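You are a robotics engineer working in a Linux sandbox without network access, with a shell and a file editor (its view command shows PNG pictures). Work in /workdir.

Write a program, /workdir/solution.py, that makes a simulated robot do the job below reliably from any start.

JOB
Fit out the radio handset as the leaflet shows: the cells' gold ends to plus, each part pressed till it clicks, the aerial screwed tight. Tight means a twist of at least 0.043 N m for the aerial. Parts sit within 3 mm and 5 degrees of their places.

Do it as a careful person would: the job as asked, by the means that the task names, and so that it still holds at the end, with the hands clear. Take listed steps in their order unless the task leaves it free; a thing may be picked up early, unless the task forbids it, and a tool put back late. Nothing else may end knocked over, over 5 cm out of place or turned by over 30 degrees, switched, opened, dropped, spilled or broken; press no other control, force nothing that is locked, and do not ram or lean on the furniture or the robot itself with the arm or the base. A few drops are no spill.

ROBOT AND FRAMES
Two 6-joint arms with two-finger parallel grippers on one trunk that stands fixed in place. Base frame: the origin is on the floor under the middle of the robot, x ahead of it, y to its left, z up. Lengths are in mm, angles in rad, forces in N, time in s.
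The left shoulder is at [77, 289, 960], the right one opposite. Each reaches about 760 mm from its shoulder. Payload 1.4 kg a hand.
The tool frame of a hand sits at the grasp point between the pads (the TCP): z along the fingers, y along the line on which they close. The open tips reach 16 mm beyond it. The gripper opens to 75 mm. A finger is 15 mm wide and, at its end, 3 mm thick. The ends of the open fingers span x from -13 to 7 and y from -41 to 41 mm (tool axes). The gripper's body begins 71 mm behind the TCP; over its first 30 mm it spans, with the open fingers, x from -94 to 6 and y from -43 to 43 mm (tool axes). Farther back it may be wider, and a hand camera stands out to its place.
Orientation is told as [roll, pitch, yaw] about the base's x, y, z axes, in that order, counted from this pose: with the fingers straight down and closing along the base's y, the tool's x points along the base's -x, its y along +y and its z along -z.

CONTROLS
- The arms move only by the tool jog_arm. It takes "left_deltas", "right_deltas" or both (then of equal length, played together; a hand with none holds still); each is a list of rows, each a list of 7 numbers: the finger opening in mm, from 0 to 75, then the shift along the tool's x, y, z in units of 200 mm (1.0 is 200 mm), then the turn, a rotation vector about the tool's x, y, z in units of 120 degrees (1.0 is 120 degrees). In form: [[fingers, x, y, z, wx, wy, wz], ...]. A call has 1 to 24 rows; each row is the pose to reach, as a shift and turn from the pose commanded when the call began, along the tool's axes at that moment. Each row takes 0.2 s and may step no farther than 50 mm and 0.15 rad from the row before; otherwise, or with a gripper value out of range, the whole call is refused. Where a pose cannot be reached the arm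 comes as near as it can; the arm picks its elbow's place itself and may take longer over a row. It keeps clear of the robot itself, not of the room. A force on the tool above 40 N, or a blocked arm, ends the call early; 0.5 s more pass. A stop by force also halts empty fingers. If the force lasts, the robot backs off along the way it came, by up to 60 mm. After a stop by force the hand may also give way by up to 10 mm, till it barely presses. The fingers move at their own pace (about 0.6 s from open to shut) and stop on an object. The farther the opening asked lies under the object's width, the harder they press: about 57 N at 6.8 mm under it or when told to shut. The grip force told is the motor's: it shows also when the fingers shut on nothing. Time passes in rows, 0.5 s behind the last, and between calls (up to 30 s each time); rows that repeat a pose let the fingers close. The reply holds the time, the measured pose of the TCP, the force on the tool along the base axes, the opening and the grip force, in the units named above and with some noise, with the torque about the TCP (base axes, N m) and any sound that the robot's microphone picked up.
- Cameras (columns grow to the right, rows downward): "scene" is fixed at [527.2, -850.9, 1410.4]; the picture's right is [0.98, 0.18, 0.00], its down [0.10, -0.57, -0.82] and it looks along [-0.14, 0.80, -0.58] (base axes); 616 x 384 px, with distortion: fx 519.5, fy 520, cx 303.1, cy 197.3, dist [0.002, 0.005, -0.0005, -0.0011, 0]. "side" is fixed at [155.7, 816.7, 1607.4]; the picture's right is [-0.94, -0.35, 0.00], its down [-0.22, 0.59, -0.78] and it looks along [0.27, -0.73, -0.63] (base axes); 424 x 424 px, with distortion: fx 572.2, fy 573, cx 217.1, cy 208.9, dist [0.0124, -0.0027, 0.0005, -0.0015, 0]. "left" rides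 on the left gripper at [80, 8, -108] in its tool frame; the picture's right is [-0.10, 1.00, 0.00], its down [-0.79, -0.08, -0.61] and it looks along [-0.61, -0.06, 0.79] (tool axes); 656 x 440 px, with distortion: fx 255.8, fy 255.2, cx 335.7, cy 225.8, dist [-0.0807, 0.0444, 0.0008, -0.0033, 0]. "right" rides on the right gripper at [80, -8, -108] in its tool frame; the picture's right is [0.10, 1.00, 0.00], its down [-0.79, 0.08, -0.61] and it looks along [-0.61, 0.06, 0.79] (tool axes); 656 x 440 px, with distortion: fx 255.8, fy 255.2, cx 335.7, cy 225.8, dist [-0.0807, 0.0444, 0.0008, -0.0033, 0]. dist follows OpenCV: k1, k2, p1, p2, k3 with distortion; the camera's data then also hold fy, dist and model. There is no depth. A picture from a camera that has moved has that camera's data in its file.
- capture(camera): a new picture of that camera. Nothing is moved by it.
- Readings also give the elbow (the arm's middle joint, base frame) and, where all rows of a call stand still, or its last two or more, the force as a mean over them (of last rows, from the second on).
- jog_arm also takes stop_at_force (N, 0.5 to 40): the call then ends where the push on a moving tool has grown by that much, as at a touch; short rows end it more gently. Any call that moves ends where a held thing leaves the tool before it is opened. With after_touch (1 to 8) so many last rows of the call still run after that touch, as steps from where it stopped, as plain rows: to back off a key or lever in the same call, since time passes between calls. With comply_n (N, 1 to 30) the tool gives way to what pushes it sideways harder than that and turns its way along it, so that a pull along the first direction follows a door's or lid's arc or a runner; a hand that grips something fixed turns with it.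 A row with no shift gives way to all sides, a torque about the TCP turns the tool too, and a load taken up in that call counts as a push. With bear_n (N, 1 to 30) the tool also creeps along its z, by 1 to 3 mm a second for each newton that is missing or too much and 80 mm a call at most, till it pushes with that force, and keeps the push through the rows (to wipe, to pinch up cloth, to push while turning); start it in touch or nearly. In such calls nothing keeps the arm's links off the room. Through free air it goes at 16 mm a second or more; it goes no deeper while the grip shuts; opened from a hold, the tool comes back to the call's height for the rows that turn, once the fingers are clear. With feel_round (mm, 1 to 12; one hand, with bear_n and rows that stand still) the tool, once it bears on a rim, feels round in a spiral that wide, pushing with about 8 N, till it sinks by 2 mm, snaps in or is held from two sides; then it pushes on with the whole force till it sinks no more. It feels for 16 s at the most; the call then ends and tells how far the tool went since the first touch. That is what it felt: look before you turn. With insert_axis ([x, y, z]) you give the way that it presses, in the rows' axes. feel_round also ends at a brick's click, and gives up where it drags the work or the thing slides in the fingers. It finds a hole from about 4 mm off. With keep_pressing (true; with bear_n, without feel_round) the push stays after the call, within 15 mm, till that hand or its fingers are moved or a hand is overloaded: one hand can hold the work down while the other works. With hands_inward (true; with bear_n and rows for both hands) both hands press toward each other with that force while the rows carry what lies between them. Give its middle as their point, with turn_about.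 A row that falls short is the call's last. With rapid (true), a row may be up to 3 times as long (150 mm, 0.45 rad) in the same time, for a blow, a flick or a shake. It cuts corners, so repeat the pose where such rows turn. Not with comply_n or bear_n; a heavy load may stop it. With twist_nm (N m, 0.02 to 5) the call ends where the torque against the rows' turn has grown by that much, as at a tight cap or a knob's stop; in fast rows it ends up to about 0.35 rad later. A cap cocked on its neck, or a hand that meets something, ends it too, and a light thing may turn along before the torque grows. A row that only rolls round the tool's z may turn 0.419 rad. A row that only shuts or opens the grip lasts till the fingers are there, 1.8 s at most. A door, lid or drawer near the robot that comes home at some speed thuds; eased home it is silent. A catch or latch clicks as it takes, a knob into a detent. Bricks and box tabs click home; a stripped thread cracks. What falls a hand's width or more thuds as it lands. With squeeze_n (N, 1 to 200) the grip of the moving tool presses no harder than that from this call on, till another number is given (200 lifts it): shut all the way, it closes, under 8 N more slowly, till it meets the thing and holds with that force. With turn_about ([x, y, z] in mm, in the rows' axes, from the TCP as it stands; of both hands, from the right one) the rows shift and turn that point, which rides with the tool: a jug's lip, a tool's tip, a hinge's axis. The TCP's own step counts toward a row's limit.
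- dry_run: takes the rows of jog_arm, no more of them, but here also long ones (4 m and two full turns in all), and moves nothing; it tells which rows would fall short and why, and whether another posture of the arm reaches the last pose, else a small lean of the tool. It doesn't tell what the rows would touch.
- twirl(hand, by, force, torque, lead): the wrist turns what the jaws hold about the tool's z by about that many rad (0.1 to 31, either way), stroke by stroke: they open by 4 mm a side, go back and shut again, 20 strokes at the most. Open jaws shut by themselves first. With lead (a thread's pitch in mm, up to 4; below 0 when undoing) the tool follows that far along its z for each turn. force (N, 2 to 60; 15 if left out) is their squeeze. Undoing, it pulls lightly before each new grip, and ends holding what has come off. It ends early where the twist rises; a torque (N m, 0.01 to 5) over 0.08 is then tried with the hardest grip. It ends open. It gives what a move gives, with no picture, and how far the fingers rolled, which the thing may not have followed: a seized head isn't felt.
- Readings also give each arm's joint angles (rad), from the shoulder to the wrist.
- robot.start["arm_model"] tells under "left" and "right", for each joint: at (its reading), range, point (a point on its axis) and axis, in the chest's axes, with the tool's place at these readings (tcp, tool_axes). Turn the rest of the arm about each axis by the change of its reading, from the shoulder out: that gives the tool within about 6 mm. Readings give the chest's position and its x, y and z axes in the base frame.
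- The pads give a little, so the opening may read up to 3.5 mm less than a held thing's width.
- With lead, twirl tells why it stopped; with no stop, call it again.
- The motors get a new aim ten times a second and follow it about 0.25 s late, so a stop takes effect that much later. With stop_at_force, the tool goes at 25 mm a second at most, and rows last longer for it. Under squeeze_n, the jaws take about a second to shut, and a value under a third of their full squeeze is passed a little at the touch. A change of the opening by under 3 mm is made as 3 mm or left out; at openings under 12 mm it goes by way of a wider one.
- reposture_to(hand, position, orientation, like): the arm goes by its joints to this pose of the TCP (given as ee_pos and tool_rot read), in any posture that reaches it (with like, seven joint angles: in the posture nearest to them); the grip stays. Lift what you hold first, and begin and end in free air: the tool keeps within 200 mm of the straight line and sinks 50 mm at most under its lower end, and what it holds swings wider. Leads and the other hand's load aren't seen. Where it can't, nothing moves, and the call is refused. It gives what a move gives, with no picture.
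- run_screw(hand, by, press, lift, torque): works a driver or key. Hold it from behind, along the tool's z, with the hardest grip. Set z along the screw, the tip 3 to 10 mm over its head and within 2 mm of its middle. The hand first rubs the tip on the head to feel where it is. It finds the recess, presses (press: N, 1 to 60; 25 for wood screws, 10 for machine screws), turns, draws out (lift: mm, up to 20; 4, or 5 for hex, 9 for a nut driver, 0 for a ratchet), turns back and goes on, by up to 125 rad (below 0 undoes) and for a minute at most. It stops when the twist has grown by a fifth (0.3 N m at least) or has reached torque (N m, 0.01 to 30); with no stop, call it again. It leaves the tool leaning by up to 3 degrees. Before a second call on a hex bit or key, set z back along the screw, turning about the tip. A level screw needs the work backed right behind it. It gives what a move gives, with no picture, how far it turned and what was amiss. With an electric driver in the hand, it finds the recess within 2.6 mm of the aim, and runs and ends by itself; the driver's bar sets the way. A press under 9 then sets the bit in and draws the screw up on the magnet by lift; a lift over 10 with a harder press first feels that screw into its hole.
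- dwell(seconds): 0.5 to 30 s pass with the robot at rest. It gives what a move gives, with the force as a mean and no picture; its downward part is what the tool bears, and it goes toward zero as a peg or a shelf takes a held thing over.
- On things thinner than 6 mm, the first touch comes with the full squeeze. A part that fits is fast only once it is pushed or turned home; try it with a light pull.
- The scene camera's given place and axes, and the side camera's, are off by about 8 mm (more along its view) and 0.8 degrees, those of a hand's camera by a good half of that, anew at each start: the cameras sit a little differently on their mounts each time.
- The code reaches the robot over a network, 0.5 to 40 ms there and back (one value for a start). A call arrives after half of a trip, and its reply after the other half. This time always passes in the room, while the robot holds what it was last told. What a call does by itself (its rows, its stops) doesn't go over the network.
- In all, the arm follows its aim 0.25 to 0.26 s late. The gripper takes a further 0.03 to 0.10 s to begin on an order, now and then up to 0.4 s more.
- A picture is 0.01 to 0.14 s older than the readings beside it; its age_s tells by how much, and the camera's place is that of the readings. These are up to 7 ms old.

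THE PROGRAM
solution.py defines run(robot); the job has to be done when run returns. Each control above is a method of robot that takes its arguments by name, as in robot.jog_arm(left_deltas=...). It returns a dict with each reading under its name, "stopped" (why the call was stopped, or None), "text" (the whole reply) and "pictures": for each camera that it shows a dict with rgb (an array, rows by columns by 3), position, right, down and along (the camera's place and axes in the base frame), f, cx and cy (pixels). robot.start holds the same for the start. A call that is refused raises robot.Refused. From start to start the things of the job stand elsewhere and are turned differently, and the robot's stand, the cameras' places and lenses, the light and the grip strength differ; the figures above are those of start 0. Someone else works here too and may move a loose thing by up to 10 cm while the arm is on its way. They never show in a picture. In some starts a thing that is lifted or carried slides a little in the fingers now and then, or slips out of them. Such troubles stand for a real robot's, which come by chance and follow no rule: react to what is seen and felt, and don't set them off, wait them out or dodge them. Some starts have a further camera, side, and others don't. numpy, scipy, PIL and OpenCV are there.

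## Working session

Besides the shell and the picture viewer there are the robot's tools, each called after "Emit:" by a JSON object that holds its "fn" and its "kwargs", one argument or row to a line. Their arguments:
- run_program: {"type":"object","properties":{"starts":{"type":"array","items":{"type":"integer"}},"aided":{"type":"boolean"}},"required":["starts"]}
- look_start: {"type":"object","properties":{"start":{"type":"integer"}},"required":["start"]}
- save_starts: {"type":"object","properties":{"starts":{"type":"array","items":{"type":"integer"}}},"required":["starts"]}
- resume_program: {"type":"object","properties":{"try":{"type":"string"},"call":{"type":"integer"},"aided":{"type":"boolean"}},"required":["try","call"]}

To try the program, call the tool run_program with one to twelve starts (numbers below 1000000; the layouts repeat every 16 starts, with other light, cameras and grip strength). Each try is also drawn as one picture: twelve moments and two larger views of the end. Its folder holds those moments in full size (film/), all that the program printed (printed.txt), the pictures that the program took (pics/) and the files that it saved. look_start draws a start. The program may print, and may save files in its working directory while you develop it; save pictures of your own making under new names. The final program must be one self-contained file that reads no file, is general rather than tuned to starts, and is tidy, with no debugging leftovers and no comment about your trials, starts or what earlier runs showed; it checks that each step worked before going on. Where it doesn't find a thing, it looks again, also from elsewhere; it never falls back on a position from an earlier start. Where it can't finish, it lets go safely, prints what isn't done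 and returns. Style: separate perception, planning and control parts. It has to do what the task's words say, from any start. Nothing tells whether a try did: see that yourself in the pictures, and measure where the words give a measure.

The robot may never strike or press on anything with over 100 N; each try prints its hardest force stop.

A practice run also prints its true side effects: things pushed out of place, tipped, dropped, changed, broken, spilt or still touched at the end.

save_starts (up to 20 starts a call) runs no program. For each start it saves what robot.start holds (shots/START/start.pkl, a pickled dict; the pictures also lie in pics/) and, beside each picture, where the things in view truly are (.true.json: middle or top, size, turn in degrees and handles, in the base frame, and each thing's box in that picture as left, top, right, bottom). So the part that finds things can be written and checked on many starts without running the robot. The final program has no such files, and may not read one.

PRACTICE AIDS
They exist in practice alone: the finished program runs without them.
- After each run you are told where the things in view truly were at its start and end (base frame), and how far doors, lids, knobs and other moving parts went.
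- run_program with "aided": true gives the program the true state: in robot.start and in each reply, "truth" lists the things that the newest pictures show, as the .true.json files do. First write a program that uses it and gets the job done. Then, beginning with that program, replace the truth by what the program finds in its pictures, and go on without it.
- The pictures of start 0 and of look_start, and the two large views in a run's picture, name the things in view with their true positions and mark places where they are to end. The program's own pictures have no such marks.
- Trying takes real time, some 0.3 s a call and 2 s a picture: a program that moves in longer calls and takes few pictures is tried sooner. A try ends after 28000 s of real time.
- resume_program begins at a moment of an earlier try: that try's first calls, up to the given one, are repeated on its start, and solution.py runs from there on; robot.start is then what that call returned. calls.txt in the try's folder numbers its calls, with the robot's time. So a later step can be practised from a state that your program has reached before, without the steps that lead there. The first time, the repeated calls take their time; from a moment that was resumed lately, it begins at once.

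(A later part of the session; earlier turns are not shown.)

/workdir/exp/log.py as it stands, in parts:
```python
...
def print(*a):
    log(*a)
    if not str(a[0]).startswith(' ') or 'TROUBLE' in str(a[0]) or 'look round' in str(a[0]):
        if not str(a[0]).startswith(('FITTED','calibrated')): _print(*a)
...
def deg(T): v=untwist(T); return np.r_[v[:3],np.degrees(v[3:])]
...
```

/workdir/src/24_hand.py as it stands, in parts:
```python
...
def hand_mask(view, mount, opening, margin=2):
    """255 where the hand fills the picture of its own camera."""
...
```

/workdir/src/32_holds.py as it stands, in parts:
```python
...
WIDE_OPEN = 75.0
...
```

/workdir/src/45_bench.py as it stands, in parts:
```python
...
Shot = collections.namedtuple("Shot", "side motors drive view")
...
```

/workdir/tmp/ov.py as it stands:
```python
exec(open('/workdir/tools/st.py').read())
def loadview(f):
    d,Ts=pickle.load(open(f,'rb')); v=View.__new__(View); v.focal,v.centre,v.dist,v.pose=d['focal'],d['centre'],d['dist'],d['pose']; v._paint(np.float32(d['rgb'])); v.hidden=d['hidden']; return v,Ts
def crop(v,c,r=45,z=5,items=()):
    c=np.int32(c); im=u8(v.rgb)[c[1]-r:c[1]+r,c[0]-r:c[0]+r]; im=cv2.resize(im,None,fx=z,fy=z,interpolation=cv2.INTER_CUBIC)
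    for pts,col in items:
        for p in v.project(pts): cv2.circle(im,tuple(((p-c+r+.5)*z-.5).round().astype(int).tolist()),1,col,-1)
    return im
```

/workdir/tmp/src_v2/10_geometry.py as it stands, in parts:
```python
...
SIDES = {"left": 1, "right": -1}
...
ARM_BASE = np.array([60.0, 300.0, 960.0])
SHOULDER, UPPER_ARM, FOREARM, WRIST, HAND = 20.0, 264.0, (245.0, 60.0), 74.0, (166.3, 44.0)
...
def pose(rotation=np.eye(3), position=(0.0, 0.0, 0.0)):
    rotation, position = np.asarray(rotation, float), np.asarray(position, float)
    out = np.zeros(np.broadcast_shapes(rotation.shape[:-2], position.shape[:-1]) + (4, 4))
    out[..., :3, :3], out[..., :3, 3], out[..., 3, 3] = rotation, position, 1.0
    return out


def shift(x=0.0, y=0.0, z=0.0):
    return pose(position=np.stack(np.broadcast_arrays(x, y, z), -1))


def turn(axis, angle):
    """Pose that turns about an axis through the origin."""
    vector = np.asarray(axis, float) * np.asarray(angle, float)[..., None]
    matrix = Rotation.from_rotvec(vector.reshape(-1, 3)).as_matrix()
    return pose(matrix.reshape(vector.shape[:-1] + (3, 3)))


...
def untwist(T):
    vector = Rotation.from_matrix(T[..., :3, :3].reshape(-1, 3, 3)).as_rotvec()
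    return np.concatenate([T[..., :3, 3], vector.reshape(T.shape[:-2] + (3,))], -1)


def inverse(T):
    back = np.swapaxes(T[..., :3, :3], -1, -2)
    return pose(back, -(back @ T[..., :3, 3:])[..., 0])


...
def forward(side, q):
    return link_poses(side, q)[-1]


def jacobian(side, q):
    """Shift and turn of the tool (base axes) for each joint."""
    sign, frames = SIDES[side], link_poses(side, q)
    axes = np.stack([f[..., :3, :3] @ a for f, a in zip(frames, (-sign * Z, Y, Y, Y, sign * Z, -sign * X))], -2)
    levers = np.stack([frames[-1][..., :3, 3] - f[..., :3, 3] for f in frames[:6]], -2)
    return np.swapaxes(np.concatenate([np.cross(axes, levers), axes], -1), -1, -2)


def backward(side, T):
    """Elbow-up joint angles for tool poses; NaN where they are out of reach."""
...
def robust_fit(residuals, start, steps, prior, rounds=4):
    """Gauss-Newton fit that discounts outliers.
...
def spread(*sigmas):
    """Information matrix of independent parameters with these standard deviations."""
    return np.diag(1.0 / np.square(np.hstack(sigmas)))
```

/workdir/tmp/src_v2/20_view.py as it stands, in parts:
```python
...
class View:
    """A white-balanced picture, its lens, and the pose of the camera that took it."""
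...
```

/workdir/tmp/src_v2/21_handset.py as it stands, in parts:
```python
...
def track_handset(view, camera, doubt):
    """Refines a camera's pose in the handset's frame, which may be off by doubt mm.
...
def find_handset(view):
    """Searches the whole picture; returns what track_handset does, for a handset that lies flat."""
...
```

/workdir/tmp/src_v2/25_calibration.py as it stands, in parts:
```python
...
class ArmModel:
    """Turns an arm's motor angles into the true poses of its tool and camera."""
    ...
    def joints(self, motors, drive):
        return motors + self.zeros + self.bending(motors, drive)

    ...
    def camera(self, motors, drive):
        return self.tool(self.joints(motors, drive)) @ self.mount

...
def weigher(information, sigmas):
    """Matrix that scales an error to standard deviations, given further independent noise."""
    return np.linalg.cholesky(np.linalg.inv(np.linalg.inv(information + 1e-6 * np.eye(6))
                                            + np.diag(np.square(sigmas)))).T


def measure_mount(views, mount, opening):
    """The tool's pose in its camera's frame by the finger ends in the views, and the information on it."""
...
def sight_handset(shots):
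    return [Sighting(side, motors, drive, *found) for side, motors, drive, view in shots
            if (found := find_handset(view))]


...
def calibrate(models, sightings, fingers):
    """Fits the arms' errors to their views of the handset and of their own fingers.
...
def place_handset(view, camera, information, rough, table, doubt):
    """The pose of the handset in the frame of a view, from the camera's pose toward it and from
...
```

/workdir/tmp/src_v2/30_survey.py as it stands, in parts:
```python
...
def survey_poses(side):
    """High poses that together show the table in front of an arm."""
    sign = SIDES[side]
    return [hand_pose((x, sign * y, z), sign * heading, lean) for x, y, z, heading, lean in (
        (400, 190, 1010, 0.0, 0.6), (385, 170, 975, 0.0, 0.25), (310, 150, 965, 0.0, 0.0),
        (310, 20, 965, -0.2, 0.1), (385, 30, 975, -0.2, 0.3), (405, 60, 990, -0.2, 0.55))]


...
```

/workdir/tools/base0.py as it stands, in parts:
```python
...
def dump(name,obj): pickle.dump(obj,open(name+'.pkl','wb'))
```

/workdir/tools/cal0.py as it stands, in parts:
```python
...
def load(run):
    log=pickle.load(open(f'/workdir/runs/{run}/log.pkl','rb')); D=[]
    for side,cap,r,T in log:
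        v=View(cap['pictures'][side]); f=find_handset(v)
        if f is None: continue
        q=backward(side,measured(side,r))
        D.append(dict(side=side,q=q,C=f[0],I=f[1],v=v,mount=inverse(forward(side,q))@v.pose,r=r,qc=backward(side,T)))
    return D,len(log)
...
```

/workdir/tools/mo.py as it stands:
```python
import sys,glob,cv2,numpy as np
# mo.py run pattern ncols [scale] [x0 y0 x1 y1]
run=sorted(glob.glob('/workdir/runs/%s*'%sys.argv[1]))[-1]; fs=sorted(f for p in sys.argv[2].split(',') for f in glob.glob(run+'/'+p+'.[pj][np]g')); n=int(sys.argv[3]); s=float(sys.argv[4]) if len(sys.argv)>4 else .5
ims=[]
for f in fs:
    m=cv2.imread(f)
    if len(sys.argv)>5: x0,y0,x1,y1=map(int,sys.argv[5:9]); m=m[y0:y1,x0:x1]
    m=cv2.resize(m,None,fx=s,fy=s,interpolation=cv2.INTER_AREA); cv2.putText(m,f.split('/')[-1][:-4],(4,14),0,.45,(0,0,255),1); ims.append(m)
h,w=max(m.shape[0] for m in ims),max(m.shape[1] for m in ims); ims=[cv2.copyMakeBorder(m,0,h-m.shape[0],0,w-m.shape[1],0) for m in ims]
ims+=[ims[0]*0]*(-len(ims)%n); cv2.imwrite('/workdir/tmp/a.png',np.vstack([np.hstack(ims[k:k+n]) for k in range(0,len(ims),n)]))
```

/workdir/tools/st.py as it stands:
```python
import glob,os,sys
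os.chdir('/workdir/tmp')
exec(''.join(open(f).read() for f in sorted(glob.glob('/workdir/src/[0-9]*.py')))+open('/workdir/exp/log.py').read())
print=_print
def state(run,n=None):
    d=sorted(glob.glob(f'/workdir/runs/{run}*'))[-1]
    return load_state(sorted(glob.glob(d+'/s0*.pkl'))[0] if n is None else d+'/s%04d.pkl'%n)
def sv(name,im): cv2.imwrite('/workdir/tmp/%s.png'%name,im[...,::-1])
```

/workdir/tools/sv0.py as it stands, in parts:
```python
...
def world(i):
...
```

```bash
cd /workdir && cat runs/041_start14/pics/009_right.json; cat > tools/calx.py <<'EOF'
exec(open('/workdir/tmp/ov.py').read())
import json
from PIL import Image
def load_shots(run,n=28,start=0):
    b=state(run); d=sorted(glob.glob(f'/workdir/runs/{run}*'))[-1]
    fs=[f for f in sorted(glob.glob(d+'/pics/*.json'),key=lambda f:int(os.path.basename(f).split('_')[0])) if not os.path.basename(f).startswith('000')][start:n]
    shots=[]; last={}; cnt={'left':0,'right':0}
    for f in fs:
        p=json.load(open(f)); p['rgb']=np.array(Image.open(f[:-4]+'png').convert('RGB')); side=f.split('_')[-1][:-5]
        arm=b.arms[side]; v=View(p,np.median(arm.whites,0)); m=backward(side,v.pose@inverse(arm.model.told_mount))
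        gate=backward(side,survey_poses(side)[1])
        prev=gate if cnt[side] in(0,6) else last[side]; cnt[side]+=1
        drive=np.tanh((m-prev)/0.01); last[side]=m
        v.hidden=hand_mask(v,arm.model.told_mount,75); shots.append(Shot(side,m,drive,v))
    return b,shots
EOF
cat > tmp/t1.py <<'EOF'
exec(open('/workdir/tools/calx.py').read())
np.set_printoptions(precision=2)
b,shots=load_shots('041_start14')
for s,a in b.arms.items(): print(s,np.degrees(a.model.errors[:6]),a.model.errors[6:9],np.degrees(a.model.errors[9:12]),a.model.errors[12:15],np.degrees(a.model.errors[15:]))
models={s:ArmModel(s,a.model.told_mount) for s,a in b.arms.items()}
sg=sight_handset(shots); print(len(sg))
fingers={side: measure_mount([shot.view for shot in shots if shot.side == side], model.told_mount,WIDE_OPEN) for side, model in models.items()}
m,H,mis=calibrate(models,sg,fingers); print(H[:3,3],mis)
for s,a in m.items(): print(s,np.degrees(a.errors[:6]),a.errors[6:9],np.degrees(a.errors[9:12]),a.errors[12:15],np.degrees(a.errors[15:]))
for s in sg:
    C=m[s.side].camera(s.motors,s.drive); print(s.side,np.degrees(s.motors).round(),deg(inverse(H)@C@inverse(s.camera)))
for side in m: print(side,deg(m[side].mount@fingers[side][0]), deg(m[side].told_mount@fingers[side][0]))
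EOF
python3 tmp/t1.py; cat runs/041_start14/printed.txt | tail -30; ls shots
```

```text
{"position": [273.4, -198.2, 1054.8], "right": [-0.0676, 0.9961, -0.0567], "down": [0.3019, 0.0745, 0.9504], "along": [0.951, 0.0471, -0.3058], "f": 255.8, "cx": 335.7, "cy": 225.8, "fy": 255.2, "dist": [-0.0807, 0.0444, 0.0008, -0.0033, 0], "model": "radial", "age_s": 0.016}left [-1.45  0.38  0.07  4.96  2.32 -0.62] [-0.42  3.89 -0.66] [-0.15  0.22 -0.15] [ 0.65  0.76 -2.30] [-0.08 -0.64  0.00]
right [ 1.78  1.17 -0.35 -0.06 -1.17  3.60] [-0.59  4.16  2.12] [-0.40 -0.02  0.32] [-0.63 -0.81  2.31] [-0.50 -1.33  0.00]
26
[458.68  26.99 743.54] 1.1832548840842223
left [-1.48  0.25  0.32  4.81  2.31 -0.59] [ 0.01  3.87 -0.66] [-0.16  0.03 -0.13] [ 0.66  0.78 -1.95] [ 0.02 -0.70  0.00]
right [ 1.85  1.19 -0.33 -0.09 -1.16  3.62] [-0.56  4.23  2.20] [-0.35 -0.04  0.34] [-0.65 -0.83  1.95] [-0.50 -1.43  0.00]
right [ 21.00  -2.00 103.00  46.00 102.00  18.00] [ 0.42  0.30 -1.06 -0.05 -0.02  0.21]
right [22.00 14.00 90.00 63.00 95.00 21.00] [-0.41  1.73 -0.32  0.15  0.28  0.25]
right [27.00 13.00 94.00 74.00 90.00 27.00] [-0.47  1.55 -0.52  2.12  0.21  0.11]
right [46.00 27.00 74.00 74.00 93.00 34.00] [-0.86 -0.32 -0.05  0.22  0.33  0.11]
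right [40.00 29.00 69.00 67.00 98.00 28.00] [-0.36 -0.20 -0.15  0.02  0.11  0.08]
right [ 38.00  15.00  88.00  48.00 103.00  23.00] [ 0.16  0.06 -0.25 -0.11  0.12  0.19]
left [ 21.00  -2.00 103.00  46.00 102.00  18.00] [-0.65  0.24 -0.66 -0.07  0.09 -0.07]
left [22.00 14.00 90.00 63.00 95.00 21.00] [ 0.12  0.35 -0.13 -0.03  0.05  0.03]
left [27.00 13.00 94.00 74.00 90.00 27.00] [-4.33 -3.99  4.04  0.61  1.66  1.25]
left [46.00 27.00 74.00 75.00 93.00 34.00] [-0.64 -1.21 -0.21 -0.07  0.56  0.43]
left [40.00 29.00 69.00 67.00 98.00 28.00] [ 0.40 -0.22 -0.20 -0.36 -0.17  0.05]
left [ 38.00  15.00  88.00  48.00 104.00  23.00] [ 0.24  0.48  0.82 -0.07 -0.16 -0.07]
left [  58.00   18.00   97.00   55.00  111.00 -107.00] [-0.13 -0.15 -0.15 -0.40  0.82  0.21]
left [ 37.00  13.00 103.00  43.00  82.00 -44.00] [-0.81 -0.48  0.88 -0.43  0.26  0.09]
left [ 49.00  10.00 109.00  34.00 110.00   3.00] [-0.96 -0.74  1.22  0.12  0.46  0.18]
left [15.00 40.00 66.00 79.00 82.00 43.00] [ 1.34  0.12  0.10 -0.04  0.02 -0.07]
left [30.00 28.00 87.00 40.00 87.00 53.00] [ 0.98  0.39  1.40 -0.05 -0.23  0.05]
left [ 54.00  23.00  91.00  70.00 132.00  69.00] [-0.10 -0.58  0.49  0.00 -0.08 -0.07]
left [ 36.00  36.00  67.00  77.00 100.00  92.00] [-0.24  0.31 -1.12  0.34  0.47  0.14]
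right [ 58.00  42.00  63.00  76.00 111.00 -92.00] [ 1.00 -1.08  0.43 -0.37  0.19  0.05]
right [ 34.00  19.00  97.00  33.00  79.00 -45.00] [-0.41  0.56 -0.32  0.12  0.19  0.05]
right [ 54.00  16.00 103.00  31.00 116.00   2.00] [-0.04  0.19 -0.49  0.00  0.04 -0.01]
right [38.00 45.00 58.00 51.00 82.00 47.00] [-1.32 -0.29  0.22 -0.10  0.22  0.09]
right [ 59.00  38.00  63.00  78.00 130.00  66.00] [ 0.38 -0.13  0.08 -0.09 -0.09 -0.11]
right [ 51.00  36.00  68.00  54.00 109.00  91.00] [-0.19  0.80  0.74  0.28  0.02 -0.17]
right [ 17.00  38.00  73.00  77.00  64.00 102.00] [-0.17 -0.37  0.24  0.27  0.20 -0.04]
left [-0.06  0.09 -0.03  0.23 -0.03  0.25] [2.90 0.30 3.07 0.16 0.12 0.38]
right [-0.01 -0.06 -0.31  0.01 -0.03 -0.02] [ 5.39  0.03  1.00  0.22  0.31 -0.31]
  TROUBLE the first cell is not where it was clock 169.9
  look round 0
  TROUBLE a pose is out of reach clock 382.1
  TROUBLE a pose is out of reach clock 533.0
  TROUBLE the cover is not where it was clock 545.0
  look round 0
  TROUBLE the cover is not where it was clock 618.5
  look round 1
  TROUBLE a pose is out of reach clock 789.5
  TROUBLE the handset is not where it was clock 1283.3
  look round 0
  TROUBLE the left arm stopped: out of reach clock 1590.7
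  TROUBLE the left arm stopped: out of reach clock 1653.8
  TROUBLE the left arm stopped: out of reach clock 1750.5
  TROUBLE the left arm stopped: out of reach clock 1827.8
Stopped: the left arm stopped: out of reach
Not fitted: aerial
0
1
10
11
12
13
14
15
2
3
4
5
6
7
8
9
```

```bash
cd /workdir && ls shots/14 shots/14/* | head -30; python3 - <<'EOF'
import json,glob
seen={}
for f in glob.glob('/workdir/shots/14/**/*.true.json',recursive=True):
    d=json.load(open(f)); d=d if isinstance(d,list) else d.get('things',d)
    for x in d: seen[x['name']]=x
for k,x in seen.items(): print(k,x.get('centre'),x.get('yaw'))
EOF
python3 tools/mo.py 041_start14 'd02[47]*' 2 0.6
```

```text
shots/14/start.pkl

shots/14:
pics
start.pkl

shots/14/pics:
000_left.json
000_left.png
000_left.true.json
000_right.json
000_right.png
000_right.true.json
000_scene.json
000_scene.png
000_scene.true.json
000_side.json
000_side.png
000_side.true.json
radio handset [469.0, 9.0, 767.0] -80.0
green cell [625.0, -181.0, 747.0] -158.0
cell cover [602.0, 96.0, 752.0] 102.0
crystal [368.0, 63.0, 744.0] -11.0
red stick knob [533.0, 244.0, 750.0] 14.0
blue stick knob [445.0, 133.0, 750.0] -122.0
aerial [518.0, -165.0, 798.0] -92.0
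cell holder [466.0, -163.0, 750.0] -92.0
black two-by-two sloped brick [530.0, -325.0, 752.0] 97.0
yellow two-by-two sloped brick [455.0, -415.0, 752.0] 87.0
red two-by-two sloped brick [530.0, -415.0, 752.0] 92.0
```

View /workdir/tmp/a.png

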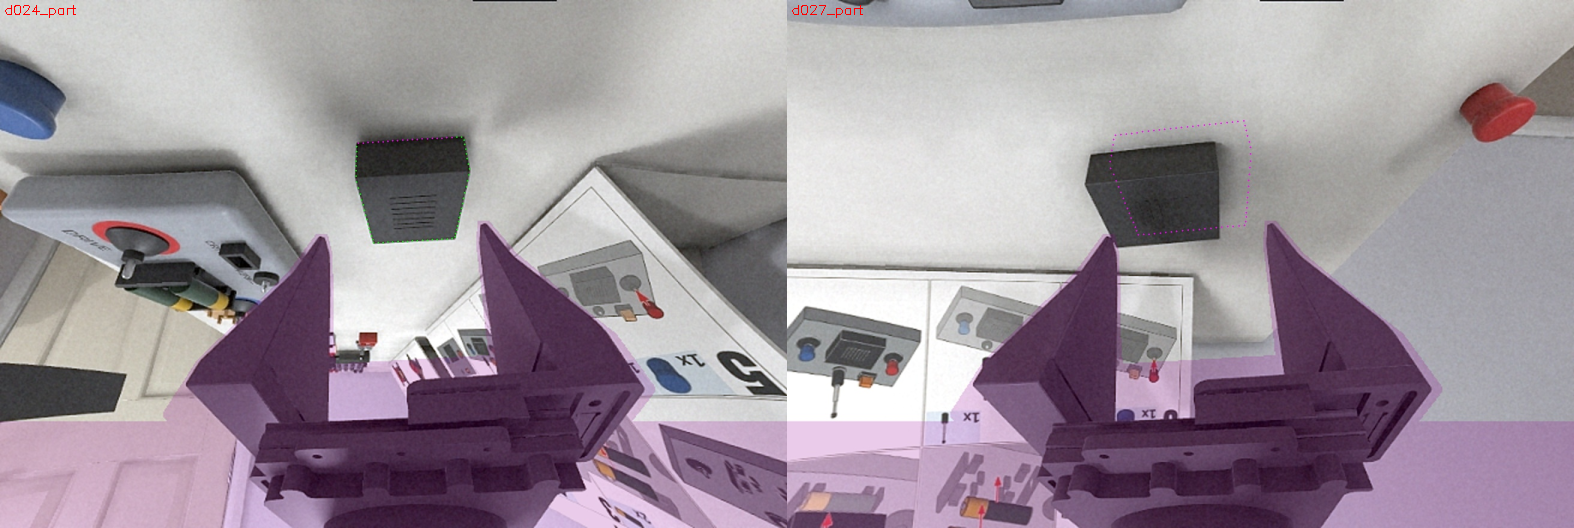

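```bash
cd /workdir && cat > tmp/t2.py <<'EOF'
exec(open('/workdir/tools/calx.py').read())
np.set_printoptions(precision=2)
b,shots=load_shots('041_start14')
models={s:ArmModel(s,a.model.told_mount) for s,a in b.arms.items()}
sg=sight_handset(shots)
fingers={side: measure_mount([shot.view for shot in shots if shot.side == side], model.told_mount,WIDE_OPEN) for side, model in models.items()}
pickle.dump(([tuple(s) for s in sg],fingers),open('/workdir/tmp/sg14.pkl','wb'))
Ht=shift(469,9,740)@turn(Z,np.radians(-80))
for side in SIDES:
  ss=[s for s in sg if s.side==side]
  W=np.array([weigher(s.information,[0.3]*3+[0.001]*3) for s in ss]); M=np.array([s.motors for s in ss]); D=np.array([s.drive for s in ss]); C=np.array([s.camera for s in ss])
  for hs in (0.5,50):
    def res(xs):
        xs=xs[:,None]; m=ArmModel(side,models[side].told_mount,xs[...,4:]); H=pose(position=xs[...,:3])@Ht@turn(Z,xs[...,3])
        e=W@untwist(inverse(H@C)@m.camera(M,D))[...,None]
        tool,inf=fingers[side]; f=untwist(pose(position=-tool[:3, 3]) @ inverse(pose(tool[:3, :3]) @ m.mount))@weigher(inf,[0.15]*3+[0.003]*3).T
        return np.hstack([e.reshape(len(xs),-1),f.reshape(len(xs),-1)])
    sig=np.array([hs]*3+[0.01 if hs<1 else 0.2]+ArmModel.DOUBTS)
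    x,I,e=robust_fit(res,0*sig,1e-4*sig,spread(sig),30)
    print(side,hs,'H',x[:3],np.degrees(x[3]),'zeros',np.degrees(x[4:10]),'mount',x[10:13],np.degrees(x[13:16]),'base',x[16:19],np.degrees(x[19:]),'cost %.1f prior %.1f'%((4*np.log1p(e**2/4)).sum(),((x/sig)**2).sum()))
    print('   sd',np.sqrt(np.diag(np.linalg.inv(I+spread(sig))))[:3])
EOF
python3 tmp/t2.py
```

```text
left 0.5 H [-0.81  0.47  0.18] 0.8970309863872604 zeros [-0.40  1.06  0.08  4.36  2.37 -0.69] mount [ 0.25  4.05 -0.58] [-0.08 -0.07 -0.13] base [12.93 -7.56 -2.95] [-0.09 -0.89  0.00] cost 76.5 prior 72.8
   sd [0.49 0.49 0.49]
left 50 H [-18.25   7.23   7.04] 0.7131640293502107 zeros [-0.02  0.18  0.16  5.05  2.29 -0.55] mount [-0.02  3.87 -0.66] [-0.16  0.04 -0.11] base [ 0.03 -0.01 -0.01] [-0.02 -0.73  0.00] cost 62.7 prior 6.4
   sd [7.14 9.63 2.50]
right 0.5 H [0.16 0.15 0.00] -0.14593198109457814 zeros [-0.42  1.13 -0.09 -0.31 -1.17  3.61] mount [-0.53  4.19  2.20] [-0.36 -0.06  0.35] base [-2.63 -2.35 -0.08] [-0.61 -1.34 -0.00] cost 52.7 prior 15.1
   sd [0.49 0.49 0.49]
right 50 H [1.05 5.54 0.11] 0.2550395545065365 zeros [-0.03  1.27 -0.17 -0.32 -1.15  3.61] mount [-0.54  4.21  2.24] [-0.34 -0.05  0.34] base [-0.00 -0.01 -0.00] [-0.55 -1.40 -0.00] cost 51.5 prior 12.4
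   sd [ 7.82 10.03  2.55]
```

```bash
cd /workdir && cat > tmp/t3.py <<'EOF'
exec(open('/workdir/tools/calx.py').read())
def truthH(n):
    for f in glob.glob('/workdir/shots/%d/**/*.true.json'%n,recursive=True):
        d=json.load(open(f)); d=d if isinstance(d,list) else d.get('things',d)
        for x in d:
            if x['name']=='radio handset': return x['centre'],x['yaw']
out={}
for d in sorted(glob.glob('/workdir/runs/03[38]_*')+glob.glob('/workdir/runs/041_*')):
    run=os.path.basename(d); w=pickle.load(open(d+'/world.pkl','rb'))
    fitted={s:ArmModel(s,v[0],v[1]) for s,v in w['models'].items()}
    b,shots=load_shots(run,400); rows=[]
    fingers={side: measure_mount([shot.view for shot in shots[:28] if shot.side == side], model.told_mount,WIDE_OPEN) for side, model in fitted.items()}
    for i,s in enumerate(shots):
        s.view.pose=fitted[s.side].camera(s.motors,0*s.drive)
        f=find_handset(s.view) or track_handset(s.view,inverse(w['H'])@s.view.pose,8.0)
        if f: rows.append((i,s.side,s.motors,s.drive*(i<28),*f))
    out[run]=dict(rows=rows,fingers=fingers,told={s:m.told_mount for s,m in fitted.items()},err={s:m.errors for s,m in fitted.items()},H=w['H'],truth=truthH(int(run.split('start')[1])))
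    print(run,len(shots),len(rows),w['H'][:3,3],out[run]['truth'],flush=True)
    pickle.dump(out,open('/workdir/tmp/sgall.pkl','wb'))
EOF
time python3 tmp/t3.py
```

```text
Traceback (most recent call last):
  File "/workdir/tmp/t3.py", line 12, in <module>
    fingers={side: measure_mount([shot.view for shot in shots[:28] if shot.side == side], model.told_mount,WIDE_OPEN) for side, model in fitted.items()}
                   ~~~~~~~~~~~~~^^^^^^^^^^^^^^^^^^^^^^^^^^^^^^^^^^^^^^^^^^^^^^^^^^^^^^^^^^^^^^^^^^^^^^^^^^^^^^^^^^^^^
  File "<string>", line 650, in measure_mount
IndexError: list index out of range

real	0m0.460s
user	0m0.577s
sys	0m0.060s
```

```bash
cd /workdir && for d in runs/03[38]_* runs/041_*; do echo $d $(ls $d/pics | grep -c png); done; ls runs/033_start1/pics | head -20 | tr '\n' ' '
```

```text
runs/033_start1 0
runs/033_start2 0
runs/033_start3 0
runs/038_start10 0
runs/038_start4 0
runs/038_start5 0
runs/038_start7 0
runs/038_start8 0
runs/038_start9 0
runs/041_start0 200
runs/041_start11 94
runs/041_start12 133
runs/041_start13 110
runs/041_start14 195
runs/041_start15 134
runs/041_start6 223ls: cannot access 'runs/033_start1/pics': No such file or directory
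ls: cannot access 'runs/033_start2/pics': No such file or directory
ls: cannot access 'runs/033_start3/pics': No such file or directory
ls: cannot access 'runs/038_start10/pics': No such file or directory
ls: cannot access 'runs/038_start4/pics': No such file or directory
ls: cannot access 'runs/038_start5/pics': No such file or directory
ls: cannot access 'runs/038_start7/pics': No such file or directory
ls: cannot access 'runs/038_start8/pics': No such file or directory
ls: cannot access 'runs/038_start9/pics': No such file or directory
ls: cannot access 'runs/033_start1/pics': No such file or directory
```

```bash
cd /workdir && ls -d runs/*/pics; sed -i "s#glob.glob('/workdir/runs/03\[38\]_\*')+##" tmp/t3.py && time python3 tmp/t3.py
```

```text
runs/032_start4/pics
runs/041_start0/pics
runs/041_start11/pics
runs/041_start12/pics
runs/041_start13/pics
runs/041_start14/pics
runs/041_start15/pics
runs/041_start6/pics
runs/042_start13/pics
041_start0 196 86 [521.8 -42.4 736.2] ([512.0, -40.0, 767.0], -15.0)
041_start11 90 74 [430.6  89.8 740.4] ([441.0, 97.0, 767.0], 179.0)
041_start12 129 113 [331.0  90.7 741.9] ([345.0, 84.0, 767.0], -147.0)
041_start13 106 83 [447.1 119.5 740.4] ([455.0, 110.0, 767.0], -90.0)
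041_start14 191 147 [459.1  26.5 743.6] ([469.0, 9.0, 767.0], -80.0)
041_start15 130 78 [539.8  62.9 738.1] ([540.0, 68.0, 767.0], 171.0)
041_start6 219 197 [524.4 143.0 738.0] ([530.0, 129.0, 767.0], 90.0)
real	0m59.824s
user	0m55.788s
sys	0m4.552s
```

```bash
cd /workdir && cat > tmp/t4.py <<'EOF'
exec(open('/workdir/tools/calx.py').read())
D=pickle.load(open('/workdir/tmp/sgall.pkl','rb'))
d=D['041_start14']; last=None
for i,side,m,dr,C,I in d['rows']:
    if i<28 or (last is not None and np.abs(m-last).max()<0.1): continue
    last=m
    mod=ArmModel(side,d['told'][side],d['err'][side]); cam=mod.camera(m,dr)
    v=View.__new__(View); v.pose=cam
    H=place_handset(v,C,I,d['H'],d['H'][2,3],50)
    if cam[2,3]<950: print(i,side,np.degrees(m).round().astype(int),cam[:3,3].round(),(H-d['H'])[:3,3],deg(inverse(d['H'])@H)[3:], (cam@inverse(C)-d['H'])[:3,3], deg(cam@inverse(C)@inverse(d['H']))[3:])
EOF
python3 tmp/t4.py
```

```text
48 right [ 38  60  45  68  76 -65] [480.0 -72.0 923.0] [-1.1  1.5  2.0] [0.0 0.1 0.2] [-1.1  1.5  2.2] [0.1 0.2 0.2]
49 right [ 37  60  50  62  75 -66] [486.0 -77.0 902.0] [ 0.0 -0.9 -0.1] [-0.1 -0.0 -0.1] [-0.0 -0.9 -0.0] [-0.1  0.2 -0.1]
50 left [ 38  56  51  61  82 -40] [443.0 112.0 944.0] [ 4.4 -8.0  0.7] [ 0.1 -0.1 -0.8] [ 4.4 -8.0  0.7] [-0.2 -0.0 -0.8]
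63 right [ 40  52  59  62  79 -63] [451.0 -76.0 934.0] [-2.2  2.4  0.2] [-0.2  0.2  0.1] [-2.4  2.4  0.3] [0.1 0.5 0.2]
116 left [ 32  32  97  20  61 -40] [415.0 152.0 889.0] [-1.9 -3.4  1.0] [-0.2 -0.4 -0.1] [-2.3 -3.5  1.4] [-0.9  0.9 -0.2]
117 left [ 32  36  99  14  60 -40] [419.0 149.0 859.0] [-2.5 -2.4 -1.4] [-0.3 -0.1 -0.4] [-2.5 -2.5 -1.4] [-0.2  0.3 -0.4]
122 left [ 38  43  71  48  79 -29] [400.0 123.0 949.0] [-2.0 -3.4 -0.7] [-0.3 -0.3 -0.2] [-2.2 -3.5 -0.8] [-0.6  0.5 -0.2]
123 left [ 38  45  76  41  79 -31] [403.0 121.0 909.0] [-1.9 -2.4 -1.1] [-0.1 -0.2 -0.1] [-2.0 -2.5 -1.1] [-0.3  0.2 -0.1]
124 left [ 38  44  72  47  79 -31] [403.0 124.0 938.0] [-0.2 -1.8  2.0] [ 0.1 -0.1  0.0] [-0.5 -1.8  2.4] [-0.4  0.3 -0.0]
125 left [ 13  33 105  24  85 -10] [347.0 270.0 884.0] [1.2 1.5 0.6] [ 0.1 -0.1  0.1] [1.8 1.3 1.3] [-0.6 -0.6  0.5]
129 left [30 51 60 54 96 39] [384.0  58.0 936.0] [ 2.1 -6.1 -0.3] [ 0.2  0.0 -0.4] [ 2.1 -6.1 -0.3] [ 0.1 -0.3 -0.4]
135 left [31 46 74 48 87  3] [363.0 132.0 928.0] [ 0.1  0.1 -0.7] [-0.0 -0.2  0.4] [ 0.3 -0.1 -0.9] [-0.4 -0.1  0.4]
137 left [15 43 88 48 81 69] [390.0 102.0 925.0] [-1.4 -1.0 -1.3] [-0.3  0.1  0.0] [-1.5 -1.1 -1.2] [-0.2  0.5  0.0]
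138 left [15 47 89 41 81 68] [388.0 104.0 887.0] [-2.2 -1.4 -1.8] [-0.4 -0.1 -0.2] [-2.4 -1.4 -1.8] [-0.2  0.6 -0.3]
139 left [15 44 88 48 81 67] [387.0 106.0 919.0] [-1.4 -0.1  1.2] [-0.1  0.1 -0.1] [-1.8 -0.1  1.7] [-0.1  0.6 -0.1]
149 right [18 37 81 41 97 13] [ 395.0 -158.0  947.0] [-0.3  0.5 -0.3] [ 0.1 -0.0 -0.1] [-0.1  0.6 -0.7] [-0.1 -0.3 -0.1]
151 right [18 42 86 31 97 14] [ 396.0 -158.0  887.0] [ 1.3 -1.2  1.1] [ 0.3 -0.1 -0.3] [ 1.4 -1.1  1.2] [ 0.1 -0.4 -0.3]
152 right [ 32  56  52  53  73 -51] [494.0 -99.0 922.0] [-3.1  0.9  0.8] [-0.3  0.1  0.3] [-3.2  0.8  0.8] [-0.0  0.5  0.3]
161 right [ 34  64  35  65  74 -45] [483.0 -81.0 928.0] [-3.4  0.6  0.5] [-0.3 -0.1  0.2] [-3.8  0.2  1.1] [-0.6  1.1  0.2]
162 right [ 33  63  43  56  74 -45] [485.0 -83.0 896.0] [-1.6 -1.3  0.3] [-0.3  0.1 -0.2] [-1.8 -1.3  0.3] [-0.1  0.6 -0.2]
164 left [ 37  50  70  38 110  53] [376.0  -5.0 884.0] [-1.1 -1.8 -1.4] [ 0.2 -0.2  0.2] [-1.1 -1.7 -1.4] [-0.1 -0.3  0.2]
177 left [ 37  50  68  40 110  53] [378.0  -6.0 886.0] [-0.2 -2.0 -1.4] [ 0.2 -0.2  0.4] [-0.2 -1.9 -1.4] [-0.1 -0.3  0.4]
181 left [ 37  50  68  40 111  53] [378.0  -5.0 886.0] [-0.1 -1.3 -1.4] [ 0.3 -0.2  0.4] [-0.1 -1.3 -1.5] [-0.2 -0.3  0.4]
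187 left [ 37  50  69  39 110  53] [376.0  -3.0 884.0] [ 0.3  0.1 -1.4] [ 0.3 -0.2  1.0] [ 0.3  0.1 -1.4] [-0.1 -0.3  1.0]
```

```bash
cd /workdir && cat > tools/caly.py <<'EOF'
exec(open('/workdir/tools/calx.py').read())
np.set_printoptions(precision=2)
D=pickle.load(open('/workdir/tmp/sgall.pkl','rb'))
def fk(side,q,L):
    sign, q = SIDES[side], np.moveaxis(np.asarray(q, float), -1, 0); L=np.moveaxis(L,-1,0)
    steps = (pose(position=ARM_BASE * (1, sign, 1)) @ turn(-sign * Z, q[0]),
             shift(x=SHOULDER+L[0]) @ turn(Y, q[1]),
             shift(z=UPPER_ARM+L[1]) @ turn(Y, q[2] - np.pi / 2),
             shift(FOREARM[0]+L[2], 0.0, FOREARM[1]) @ turn(Y, q[3]),
             shift(x=WRIST+L[3]) @ turn(sign * Z, q[4] - np.pi / 2),
             turn(-sign * X, q[5]),
             shift(HAND[0], 0.0, -HAND[1]) @ turn(Y, np.pi / 2))
    return functools.reduce(np.matmul,steps)
def data(run,side,upto=999):
    d=D[run]; rows=[]
    for r in d['rows']:
        if r[1]==side and r[0]<upto and all(np.abs(r[2]-o[2]).max()>0.08 for o in rows): rows.append(r)
    return rows
def fit(run,side,zs=None,gain=1e-6,links=1e-4,hs=0.5,upto=999,quad=1e-6,show=True,base=None):
    d=D[run]; rows=data(run,side,upto); c,yaw=d['truth']; Ht=shift(c[0],c[1],740)@turn(Z,np.radians(yaw))
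    W=np.array([weigher(r[5],[0.3 if r[0]<28 else 1.0]*3+[0.001 if r[0]<28 else .003]*3) for r in rows]); M=np.array([r[2] for r in rows]); Dr=np.array([r[3] for r in rows]); C=np.array([r[4] for r in rows])
    M0=np.radians([35,30,80,55,90,0])
    def res(xs):
        xs=xs[:,None]; m=ArmModel(side,d['told'][side],xs[...,4:22]); H=pose(position=xs[...,:3])@Ht@turn(Z,xs[...,3])
        cam=m.base@fk(side,m.joints(M,Dr)+xs[...,22:28]*(M-M0)+xs[...,32:38]*(M-M0)**2,xs[...,28:32])@m.mount
        e=W@untwist(inverse(H@C)@cam)[...,None]
        tool,inf=d['fingers'][side]; f=untwist(pose(position=-tool[:3, 3]) @ inverse(pose(tool[:3, :3]) @ m.mount))@weigher(inf,[0.15]*3+[0.003]*3).T
        return np.hstack([e.reshape(len(xs),-1),f.reshape(len(xs),-1)])
    sig=np.array([hs]*3+[0.01 if hs<1 else 0.2]+ArmModel.DOUBTS+list(np.ones(6)*gain)+list(np.ones(4)*links)+list(np.ones(6)*quad))
    if zs is not None: sig[4:10]=zs
    if base is not None: sig[16:21]=base
    x,I,e=robust_fit(res,0*sig,1e-4*sig,spread(sig),20)
    sd=np.sqrt(np.diag(np.linalg.inv(I+spread(sig))))
    if show: print(run[9:],side[0],len(rows),'z',np.degrees(x[4:10]),'b',x[16:19],np.degrees(x[19:21]),*(['g',x[22:28]*100] if np.max(gain)>1e-5 else []),*(['L',x[28:32]] if np.max(links)>1e-3 else []),*(['Q',x[32:38]*100] if np.max(quad)>1e-5 else []),*(['H',x[:3]] if hs>1 else []),'cost %.0f+%.0f'%((4*np.log1p(e**2/4)).sum(),((x/sig)**2).sum()))
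    return x,sd
EOF
cat > tmp/t5.py <<'EOF'
exec(open('/workdir/tools/caly.py').read())
for run in D:
  for side in SIDES:
    up=60 if run=='041_start0' else 999
    fit(run,side,upto=up); fit(run,side,zs=0.1,upto=up)
EOF
python3 tmp/t5.py
```

```text
0 l 14 z [ 0.76  0.01 -0.22 -2.50  0.80  0.72] b [-7.46  4.22  0.76] [ 0.67 -0.39] cost 46+31
0 l 14 z [ 0.78  0.03 -0.24 -2.49  0.80  0.71] b [-7.42  4.35  0.75] [ 0.67 -0.39] cost 46+30
0 r 23 z [-0.27  0.20 -0.12 -1.64 -1.57  0.65] b [-5.74 -3.64  1.02] [-0.42 -0.24] cost 78+17
0 r 23 z [-0.27  0.24 -0.13 -1.64 -1.57  0.65] b [-5.80 -3.63  1.02] [-0.41 -0.26] cost 78+17
11 l 38 z [-0.94  0.24  0.06  1.23 -1.99 -3.41] b [ 4.20 -1.84 -0.73] [ 0.62 -0.41] cost 135+12
11 l 38 z [-0.96  0.26  0.05  1.23 -1.99 -3.42] b [ 4.08 -1.99 -0.73] [ 0.61 -0.42] cost 135+11
11 r 16 z [-1.40  0.69 -0.13  4.27 -0.54  0.37] b [8.95 6.37 0.76] [-0.98 -0.30] cost 75+49
11 r 16 z [-1.43  0.83 -0.22  4.30 -0.54  0.36] b [8.63 6.39 0.67] [-0.91 -0.36] cost 76+44
12 l 25 z [-1.57  0.45  0.31  3.89 -0.08  2.25] b [12.02 -4.57 -1.03] [ 0.69 -0.47] cost 128+59
12 l 25 z [-1.63  0.48  0.31  3.88 -0.08  2.26] b [11.78 -4.82 -0.99] [ 0.68 -0.48] cost 128+55
12 r 15 z [-0.95  0.49 -0.25  1.08 -2.02 -2.44] b [ 0.98  0.67 -0.18] [-0.58 -0.56] cost 42+9
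12 r 15 z [-0.97  0.58 -0.30  1.10 -2.02 -2.44] b [ 0.76  0.66 -0.24] [-0.53 -0.60] cost 42+7
13 l 39 z [-0.73  0.16  0.07  3.20  0.11  2.03] b [ 9.99 -2.93 -2.96] [ 0.41 -0.27] cost 165+50
13 l 39 z [-0.75  0.17  0.06  3.20  0.11  2.04] b [ 9.91 -3.05 -2.97] [ 0.41 -0.28] cost 165+48
13 r 17 z [ 0.48  1.11 -0.31 -1.29  0.42 -1.83] b [-2.54 -1.79  1.14] [-0.33 -0.99] cost 73+13
13 r 17 z [ 0.49  1.26 -0.38 -1.27  0.44 -1.83] b [-2.63 -1.98  1.16] [-0.25 -1.05] cost 72+10
14 l 49 z [-0.49  0.79 -0.21  4.78  2.17 -0.65] b [13.45 -7.97 -3.43] [ 0.24 -0.83] cost 400+78
14 l 49 z [-0.50  0.90 -0.30  4.83  2.17 -0.65] b [13.24 -7.93 -3.53] [ 0.21 -0.88] cost 401+73
14 r 40 z [-0.44  1.17 -0.03 -0.41 -1.20  3.54] b [-2.56 -2.36 -0.45] [-0.58 -1.39] cost 151+16
14 r 40 z [-0.44  1.29 -0.09 -0.41 -1.19  3.55] b [-2.73 -2.39 -0.46] [-0.53 -1.44] cost 151+12
15 l 45 z [-0.07  0.50 -0.36 -0.20 -0.17  1.76] b [-2.20  2.00  0.01] [ 0.44 -0.42] cost 205+7
15 l 45 z [-0.07  0.58 -0.42 -0.18 -0.17  1.76] b [-2.28  2.03 -0.07] [ 0.42 -0.47] cost 205+6
15 r 21 z [-1.08  1.05 -0.25  1.80 -2.02  2.10] b [ 2.12  0.94 -1.37] [-0.89 -1.26] cost 145+16
15 r 21 z [-1.10  1.24 -0.39  1.87 -2.02  2.09] b [ 1.81  0.91 -1.51] [-0.81 -1.34] cost 144+13
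6 l 96 z [-0.01 -0.01  0.41  2.33  0.55 -1.11] b [10.21 -2.50  0.21] [0.00 0.01] cost 429+36
6 l 96 z [-0.01 -0.02  0.44  2.30  0.54 -1.11] b [10.24 -2.51  0.30] [0.00 0.02] cost 429+35
6 r 86 z [ 0.04  0.54 -0.24 -1.62 -0.82 -1.63] b [-4.73 -3.42  2.50] [-0.50 -0.54] cost 377+16
6 r 86 z [ 0.04  0.60 -0.28 -1.62 -0.81 -1.64] b [-4.81 -3.50  2.52] [-0.47 -0.56] cost 377+15
```

```bash
cd /workdir && cat > tools/calz.py <<'EOF'
exec(open('/workdir/tools/caly.py').read())
def fit2(run,side,comp,hs=0.5,upto=999,show=True,sig0=None,extra=()):
    if run=='041_start0': upto=min(upto,60)
    d=D[run]; rows=data(run,side,upto); c,yaw=d['truth']; Ht=shift(c[0],c[1],740)@turn(Z,np.radians(yaw))
    W=np.array([weigher(r[5],[0.3 if r[0]<28 else 1.0]*3+[0.001 if r[0]<28 else .003]*3) for r in rows]); M=np.array([r[2] for r in rows]); Dr=np.array([r[3] for r in rows]); C=np.array([r[4] for r in rows])
    J=jacobian(side,M)
    def res(xs):
        xs=xs[:,None]; m=ArmModel(side,d['told'][side],xs[...,4:22]); H=pose(position=xs[...,:3])@Ht@turn(Z,xs[...,3])
        cam=m.base@forward(side,m.joints(M,Dr)+comp(J,m.zeros,xs[...,22:],M))@m.mount
        e=W@untwist(inverse(H@C)@cam)[...,None]
        tool,inf=d['fingers'][side]; f=untwist(pose(position=-tool[:3, 3]) @ inverse(pose(tool[:3, :3]) @ m.mount))@weigher(inf,[0.15]*3+[0.003]*3).T
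        return np.hstack([e.reshape(len(xs),-1),f.reshape(len(xs),-1)])
    sig=np.array([hs]*3+[0.01 if hs<1 else 0.2]+(sig0 or ArmModel.DOUBTS)+list(extra))
    x,I,e=robust_fit(res,0*sig,1e-4*sig,spread(sig),15)
    cost=(4*np.log1p(e**2/4)).sum(),((x/sig)**2).sum()
    if show: print(run[9:],side[0],len(rows),'z',np.degrees(x[4:10]),'b',x[16:19],np.degrees(x[19:21]),x[22:],*(['H',x[:3]] if hs>1 else []),'cost %.0f+%.0f'%cost)
    return x,cost
def damped(k,lam,cols,src=(0,0,0,1,1,1)):
    def comp(J,z,ex,M):
        Jp=J[:,:3]; Ja=Jp*np.array(cols)
        G=np.array(cols)[:,None]*np.swapaxes(Ja,1,2)@np.linalg.inv(Ja@np.swapaxes(Ja,1,2)+lam**2*np.eye(3))@Jp
        return -k*(G@(z*np.array(src))[...,None])[...,0]
    return comp
def total(comp,**k):
    return np.sum([fit2(run,side,comp,show=False,**k)[1] for run in D for side in SIDES],0)
EOF
cat > tmp/t6.py <<'EOF'
exec(open('/workdir/tools/calz.py').read())
print('none',total(damped(0,50,(1,1,1,0,0,0))))
for cols in [(1,1,1,0,0,0),(1,1,1,1,1,1)]:
  for lam in (10,50,100):
    print(cols,lam,[total(damped(k,lam,cols)) for k in (0.7,1.0)],flush=True)
EOF
time python3 tmp/t6.py
```

```text
none [2449.41  407.35]
(1, 1, 1, 0, 0, 0) 10 [array([3886.33,  387.73]), array([4410.46,  513.06])]
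(1, 1, 1, 0, 0, 0) 50 [array([3815.13,  382.21]), array([4354.95,  491.17])]
(1, 1, 1, 0, 0, 0) 100 [array([3638.98,  387.04]), array([4189.62,  464.43])]
(1, 1, 1, 1, 1, 1) 10 [array([3928.14,  448.06]), array([4469.67,  721.05])]
(1, 1, 1, 1, 1, 1) 50 [array([3889.85,  441.46]), array([4451.29,  700.99])]
(1, 1, 1, 1, 1, 1) 100 [array([3777.39,  428.86]), array([4384.18,  648.75])]
real	0m6.550s
user	0m6.666s
sys	0m0.052s
```

```bash
cd /workdir && cat > tmp/t7.py <<'EOF'
exec(open('/workdir/tools/calz.py').read())
for run,side in [('041_start14','left'),('041_start15','right'),('041_start12','left'),('041_start13','left'),('041_start11','right'),('041_start6','left')]:
    B=[20,20,20,.012,.012]
    fit(run,side,base=B); fit(run,side,base=B,gain=0.05); fit(run,side,base=B,links=10); fit(run,side,base=B,gain=0.05,quad=0.05); print()
EOF
time python3 tmp/t7.py
```

```text
14 l 49 z [ 0.33  0.44 -0.05  4.92  2.16 -0.64] b [19.35 -3.70 -4.73] [ 0.27 -0.75] cost 394+8
14 l 49 z [ 0.29  0.50 -0.04  5.19  2.18 -0.64] b [19.90 -4.11 -6.13] [ 0.07 -0.97] g [-0.24 -0.34 -0.83 -0.88 -0.67 -0.02] cost 364+9
14 l 49 z [ 0.28  0.58 -0.85  5.28  2.16 -0.66] b [21.21 -5.04 -6.02] [ 0.42 -0.52] L [-2.30 -3.47 -0.12 -3.60] cost 360+10
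14 l 49 z [ 0.26  0.69 -0.14  5.11  2.19 -0.64] b [19.30 -3.90 -5.02] [ 0.03 -0.95] g [-0.29 -0.61 -1.18 -0.77 -0.66 -0.05] Q [ 0.36 -0.89  2.37 -1.21  0.23 -0.03] cost 338+9

15 r 21 z [-0.69  0.98 -0.31  1.95 -2.03  2.15] b [ 5.14 -2.04 -2.48] [-0.87 -1.27] cost 144+14
15 r 21 z [-0.67  0.71  0.11  2.29 -2.03  2.18] b [ 6.79 -1.20 -6.62] [-0.44 -1.79] g [ 0.29  0.93  0.22 -0.18 -0.88 -0.18] cost 103+16
15 r 21 z [-0.65  1.02 -0.53  2.01 -2.01  2.21] b [ 5.58 -2.09 -2.65] [-0.96 -1.17] L [-4.71  2.99  1.83  1.09] cost 131+14
15 r 21 z [-0.73  0.69  0.12  2.28 -2.02  2.19] b [ 6.57 -0.90 -6.36] [-0.51 -1.76] g [ 0.30  1.12  0.43 -0.24 -0.86 -0.18] Q [ 0.47 -0.46  0.37 -0.55 -0.27 -0.08] cost 96+16

12 l 25 z [-0.02  0.20  0.46  3.91 -0.10  2.22] b [19.41  1.88 -1.11] [ 0.76 -0.38] cost 124+7
12 l 25 z [-0.01  0.18  0.58  4.19 -0.07  2.30] b [19.91  1.45 -2.57] [ 0.57 -0.65] g [ 0.25  0.18 -0.31 -0.92 -0.37 -0.09] cost 98+8
12 l 25 z [ 0.04  0.30  0.61  3.80 -0.06  2.28] b [19.28  2.23 -1.66] [ 0.67 -0.47] L [ 0.30 -1.15  0.68 -2.71] cost 108+7
12 l 25 z [ 0.01  0.19  0.55  4.26 -0.13  2.30] b [20.20  1.77 -2.70] [ 0.58 -0.66] g [ 0.30  0.44  0.01 -1.02 -0.38 -0.09] Q [ 0.50  0.51 -0.51 -0.40  0.21  0.08] cost 92+8

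13 l 39 z [ 0.17 -0.08  0.19  3.25  0.09  2.06] b [14.24  2.59 -3.68] [ 0.45 -0.22] cost 162+16
13 l 39 z [ 0.18 -0.06  0.28  3.42  0.10  2.05] b [14.79  2.37 -5.01] [ 0.30 -0.47] g [ 0.09  0.15 -0.24 -0.44 -0.48 -0.09] cost 148+16
13 l 39 z [0.16 0.01 0.16 3.17 0.10 2.04] b [14.30  2.44 -4.39] [ 0.45 -0.18] L [-0.47  0.47 -0.23 -0.91] cost 158+16
13 l 39 z [0.17 0.04 0.27 3.41 0.08 2.06] b [14.72  2.34 -4.72] [ 0.28 -0.52] g [ 0.11  0.07 -0.23 -0.50 -0.55 -0.08] Q [ 0.09 -0.49  0.21 -0.48  0.22 -0.02] cost 144+16

11 r 16 z [-0.03  0.34  0.12  4.23 -0.55  0.42] b [19.55 -1.07  1.05] [-1.12 -0.21] cost 72+11
11 r 16 z [ 0.01  0.31  0.30  4.50 -0.46  0.44] b [20.86 -0.12 -0.50] [-0.78 -0.43] g [ 0.09  0.27 -0.20 -0.56 -0.83  0.01] cost 51+11
11 r 16 z [ 0.00  0.51 -0.31  4.51 -0.51  0.40] b [19.50 -1.37 -0.14] [-1.08 -0.18] L [-3.26  0.52  2.99 -1.13] cost 65+12
11 r 16 z [ 0.04  0.36  0.29  4.60 -0.38  0.46] b [21.15 -0.07 -0.99] [-0.67 -0.48] g [ 0.28  0.18 -0.22 -0.66 -0.93 -0.02] Q [-0.42 -0.83  0.60 -1.23 -0.48  0.01] cost 41+11

6 l 96 z [ 0.66 -0.12  0.51  2.31  0.54 -1.10] b [13.27  2.57  0.32] [0.02 0.06] cost 428+5
6 l 96 z [ 0.62  0.12  0.28  2.62  0.55 -1.13] b [13.19  2.54 -0.70] [-0.10 -0.22] g [-0.35 -0.19 -0.53 -0.87 -0.73 -0.04] cost 383+5
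6 l 96 z [ 0.65  0.25 -0.06  2.41  0.53 -1.16] b [14.14  2.07 -0.16] [0.06 0.13] L [-3.23 -1.34  1.39 -2.65] cost 403+5
6 l 96 z [ 0.61  0.22  0.34  2.54  0.57 -1.11] b [13.13  2.61  0.24] [-0.09 -0.22] g [-0.25 -0.27 -0.46 -0.85 -0.69 -0.04] Q [ 0.33 -0.77  0.61 -1.16 -0.24  0.01] cost 371+5

real	0m2.088s
user	0m2.866s
sys	0m0.060s
```

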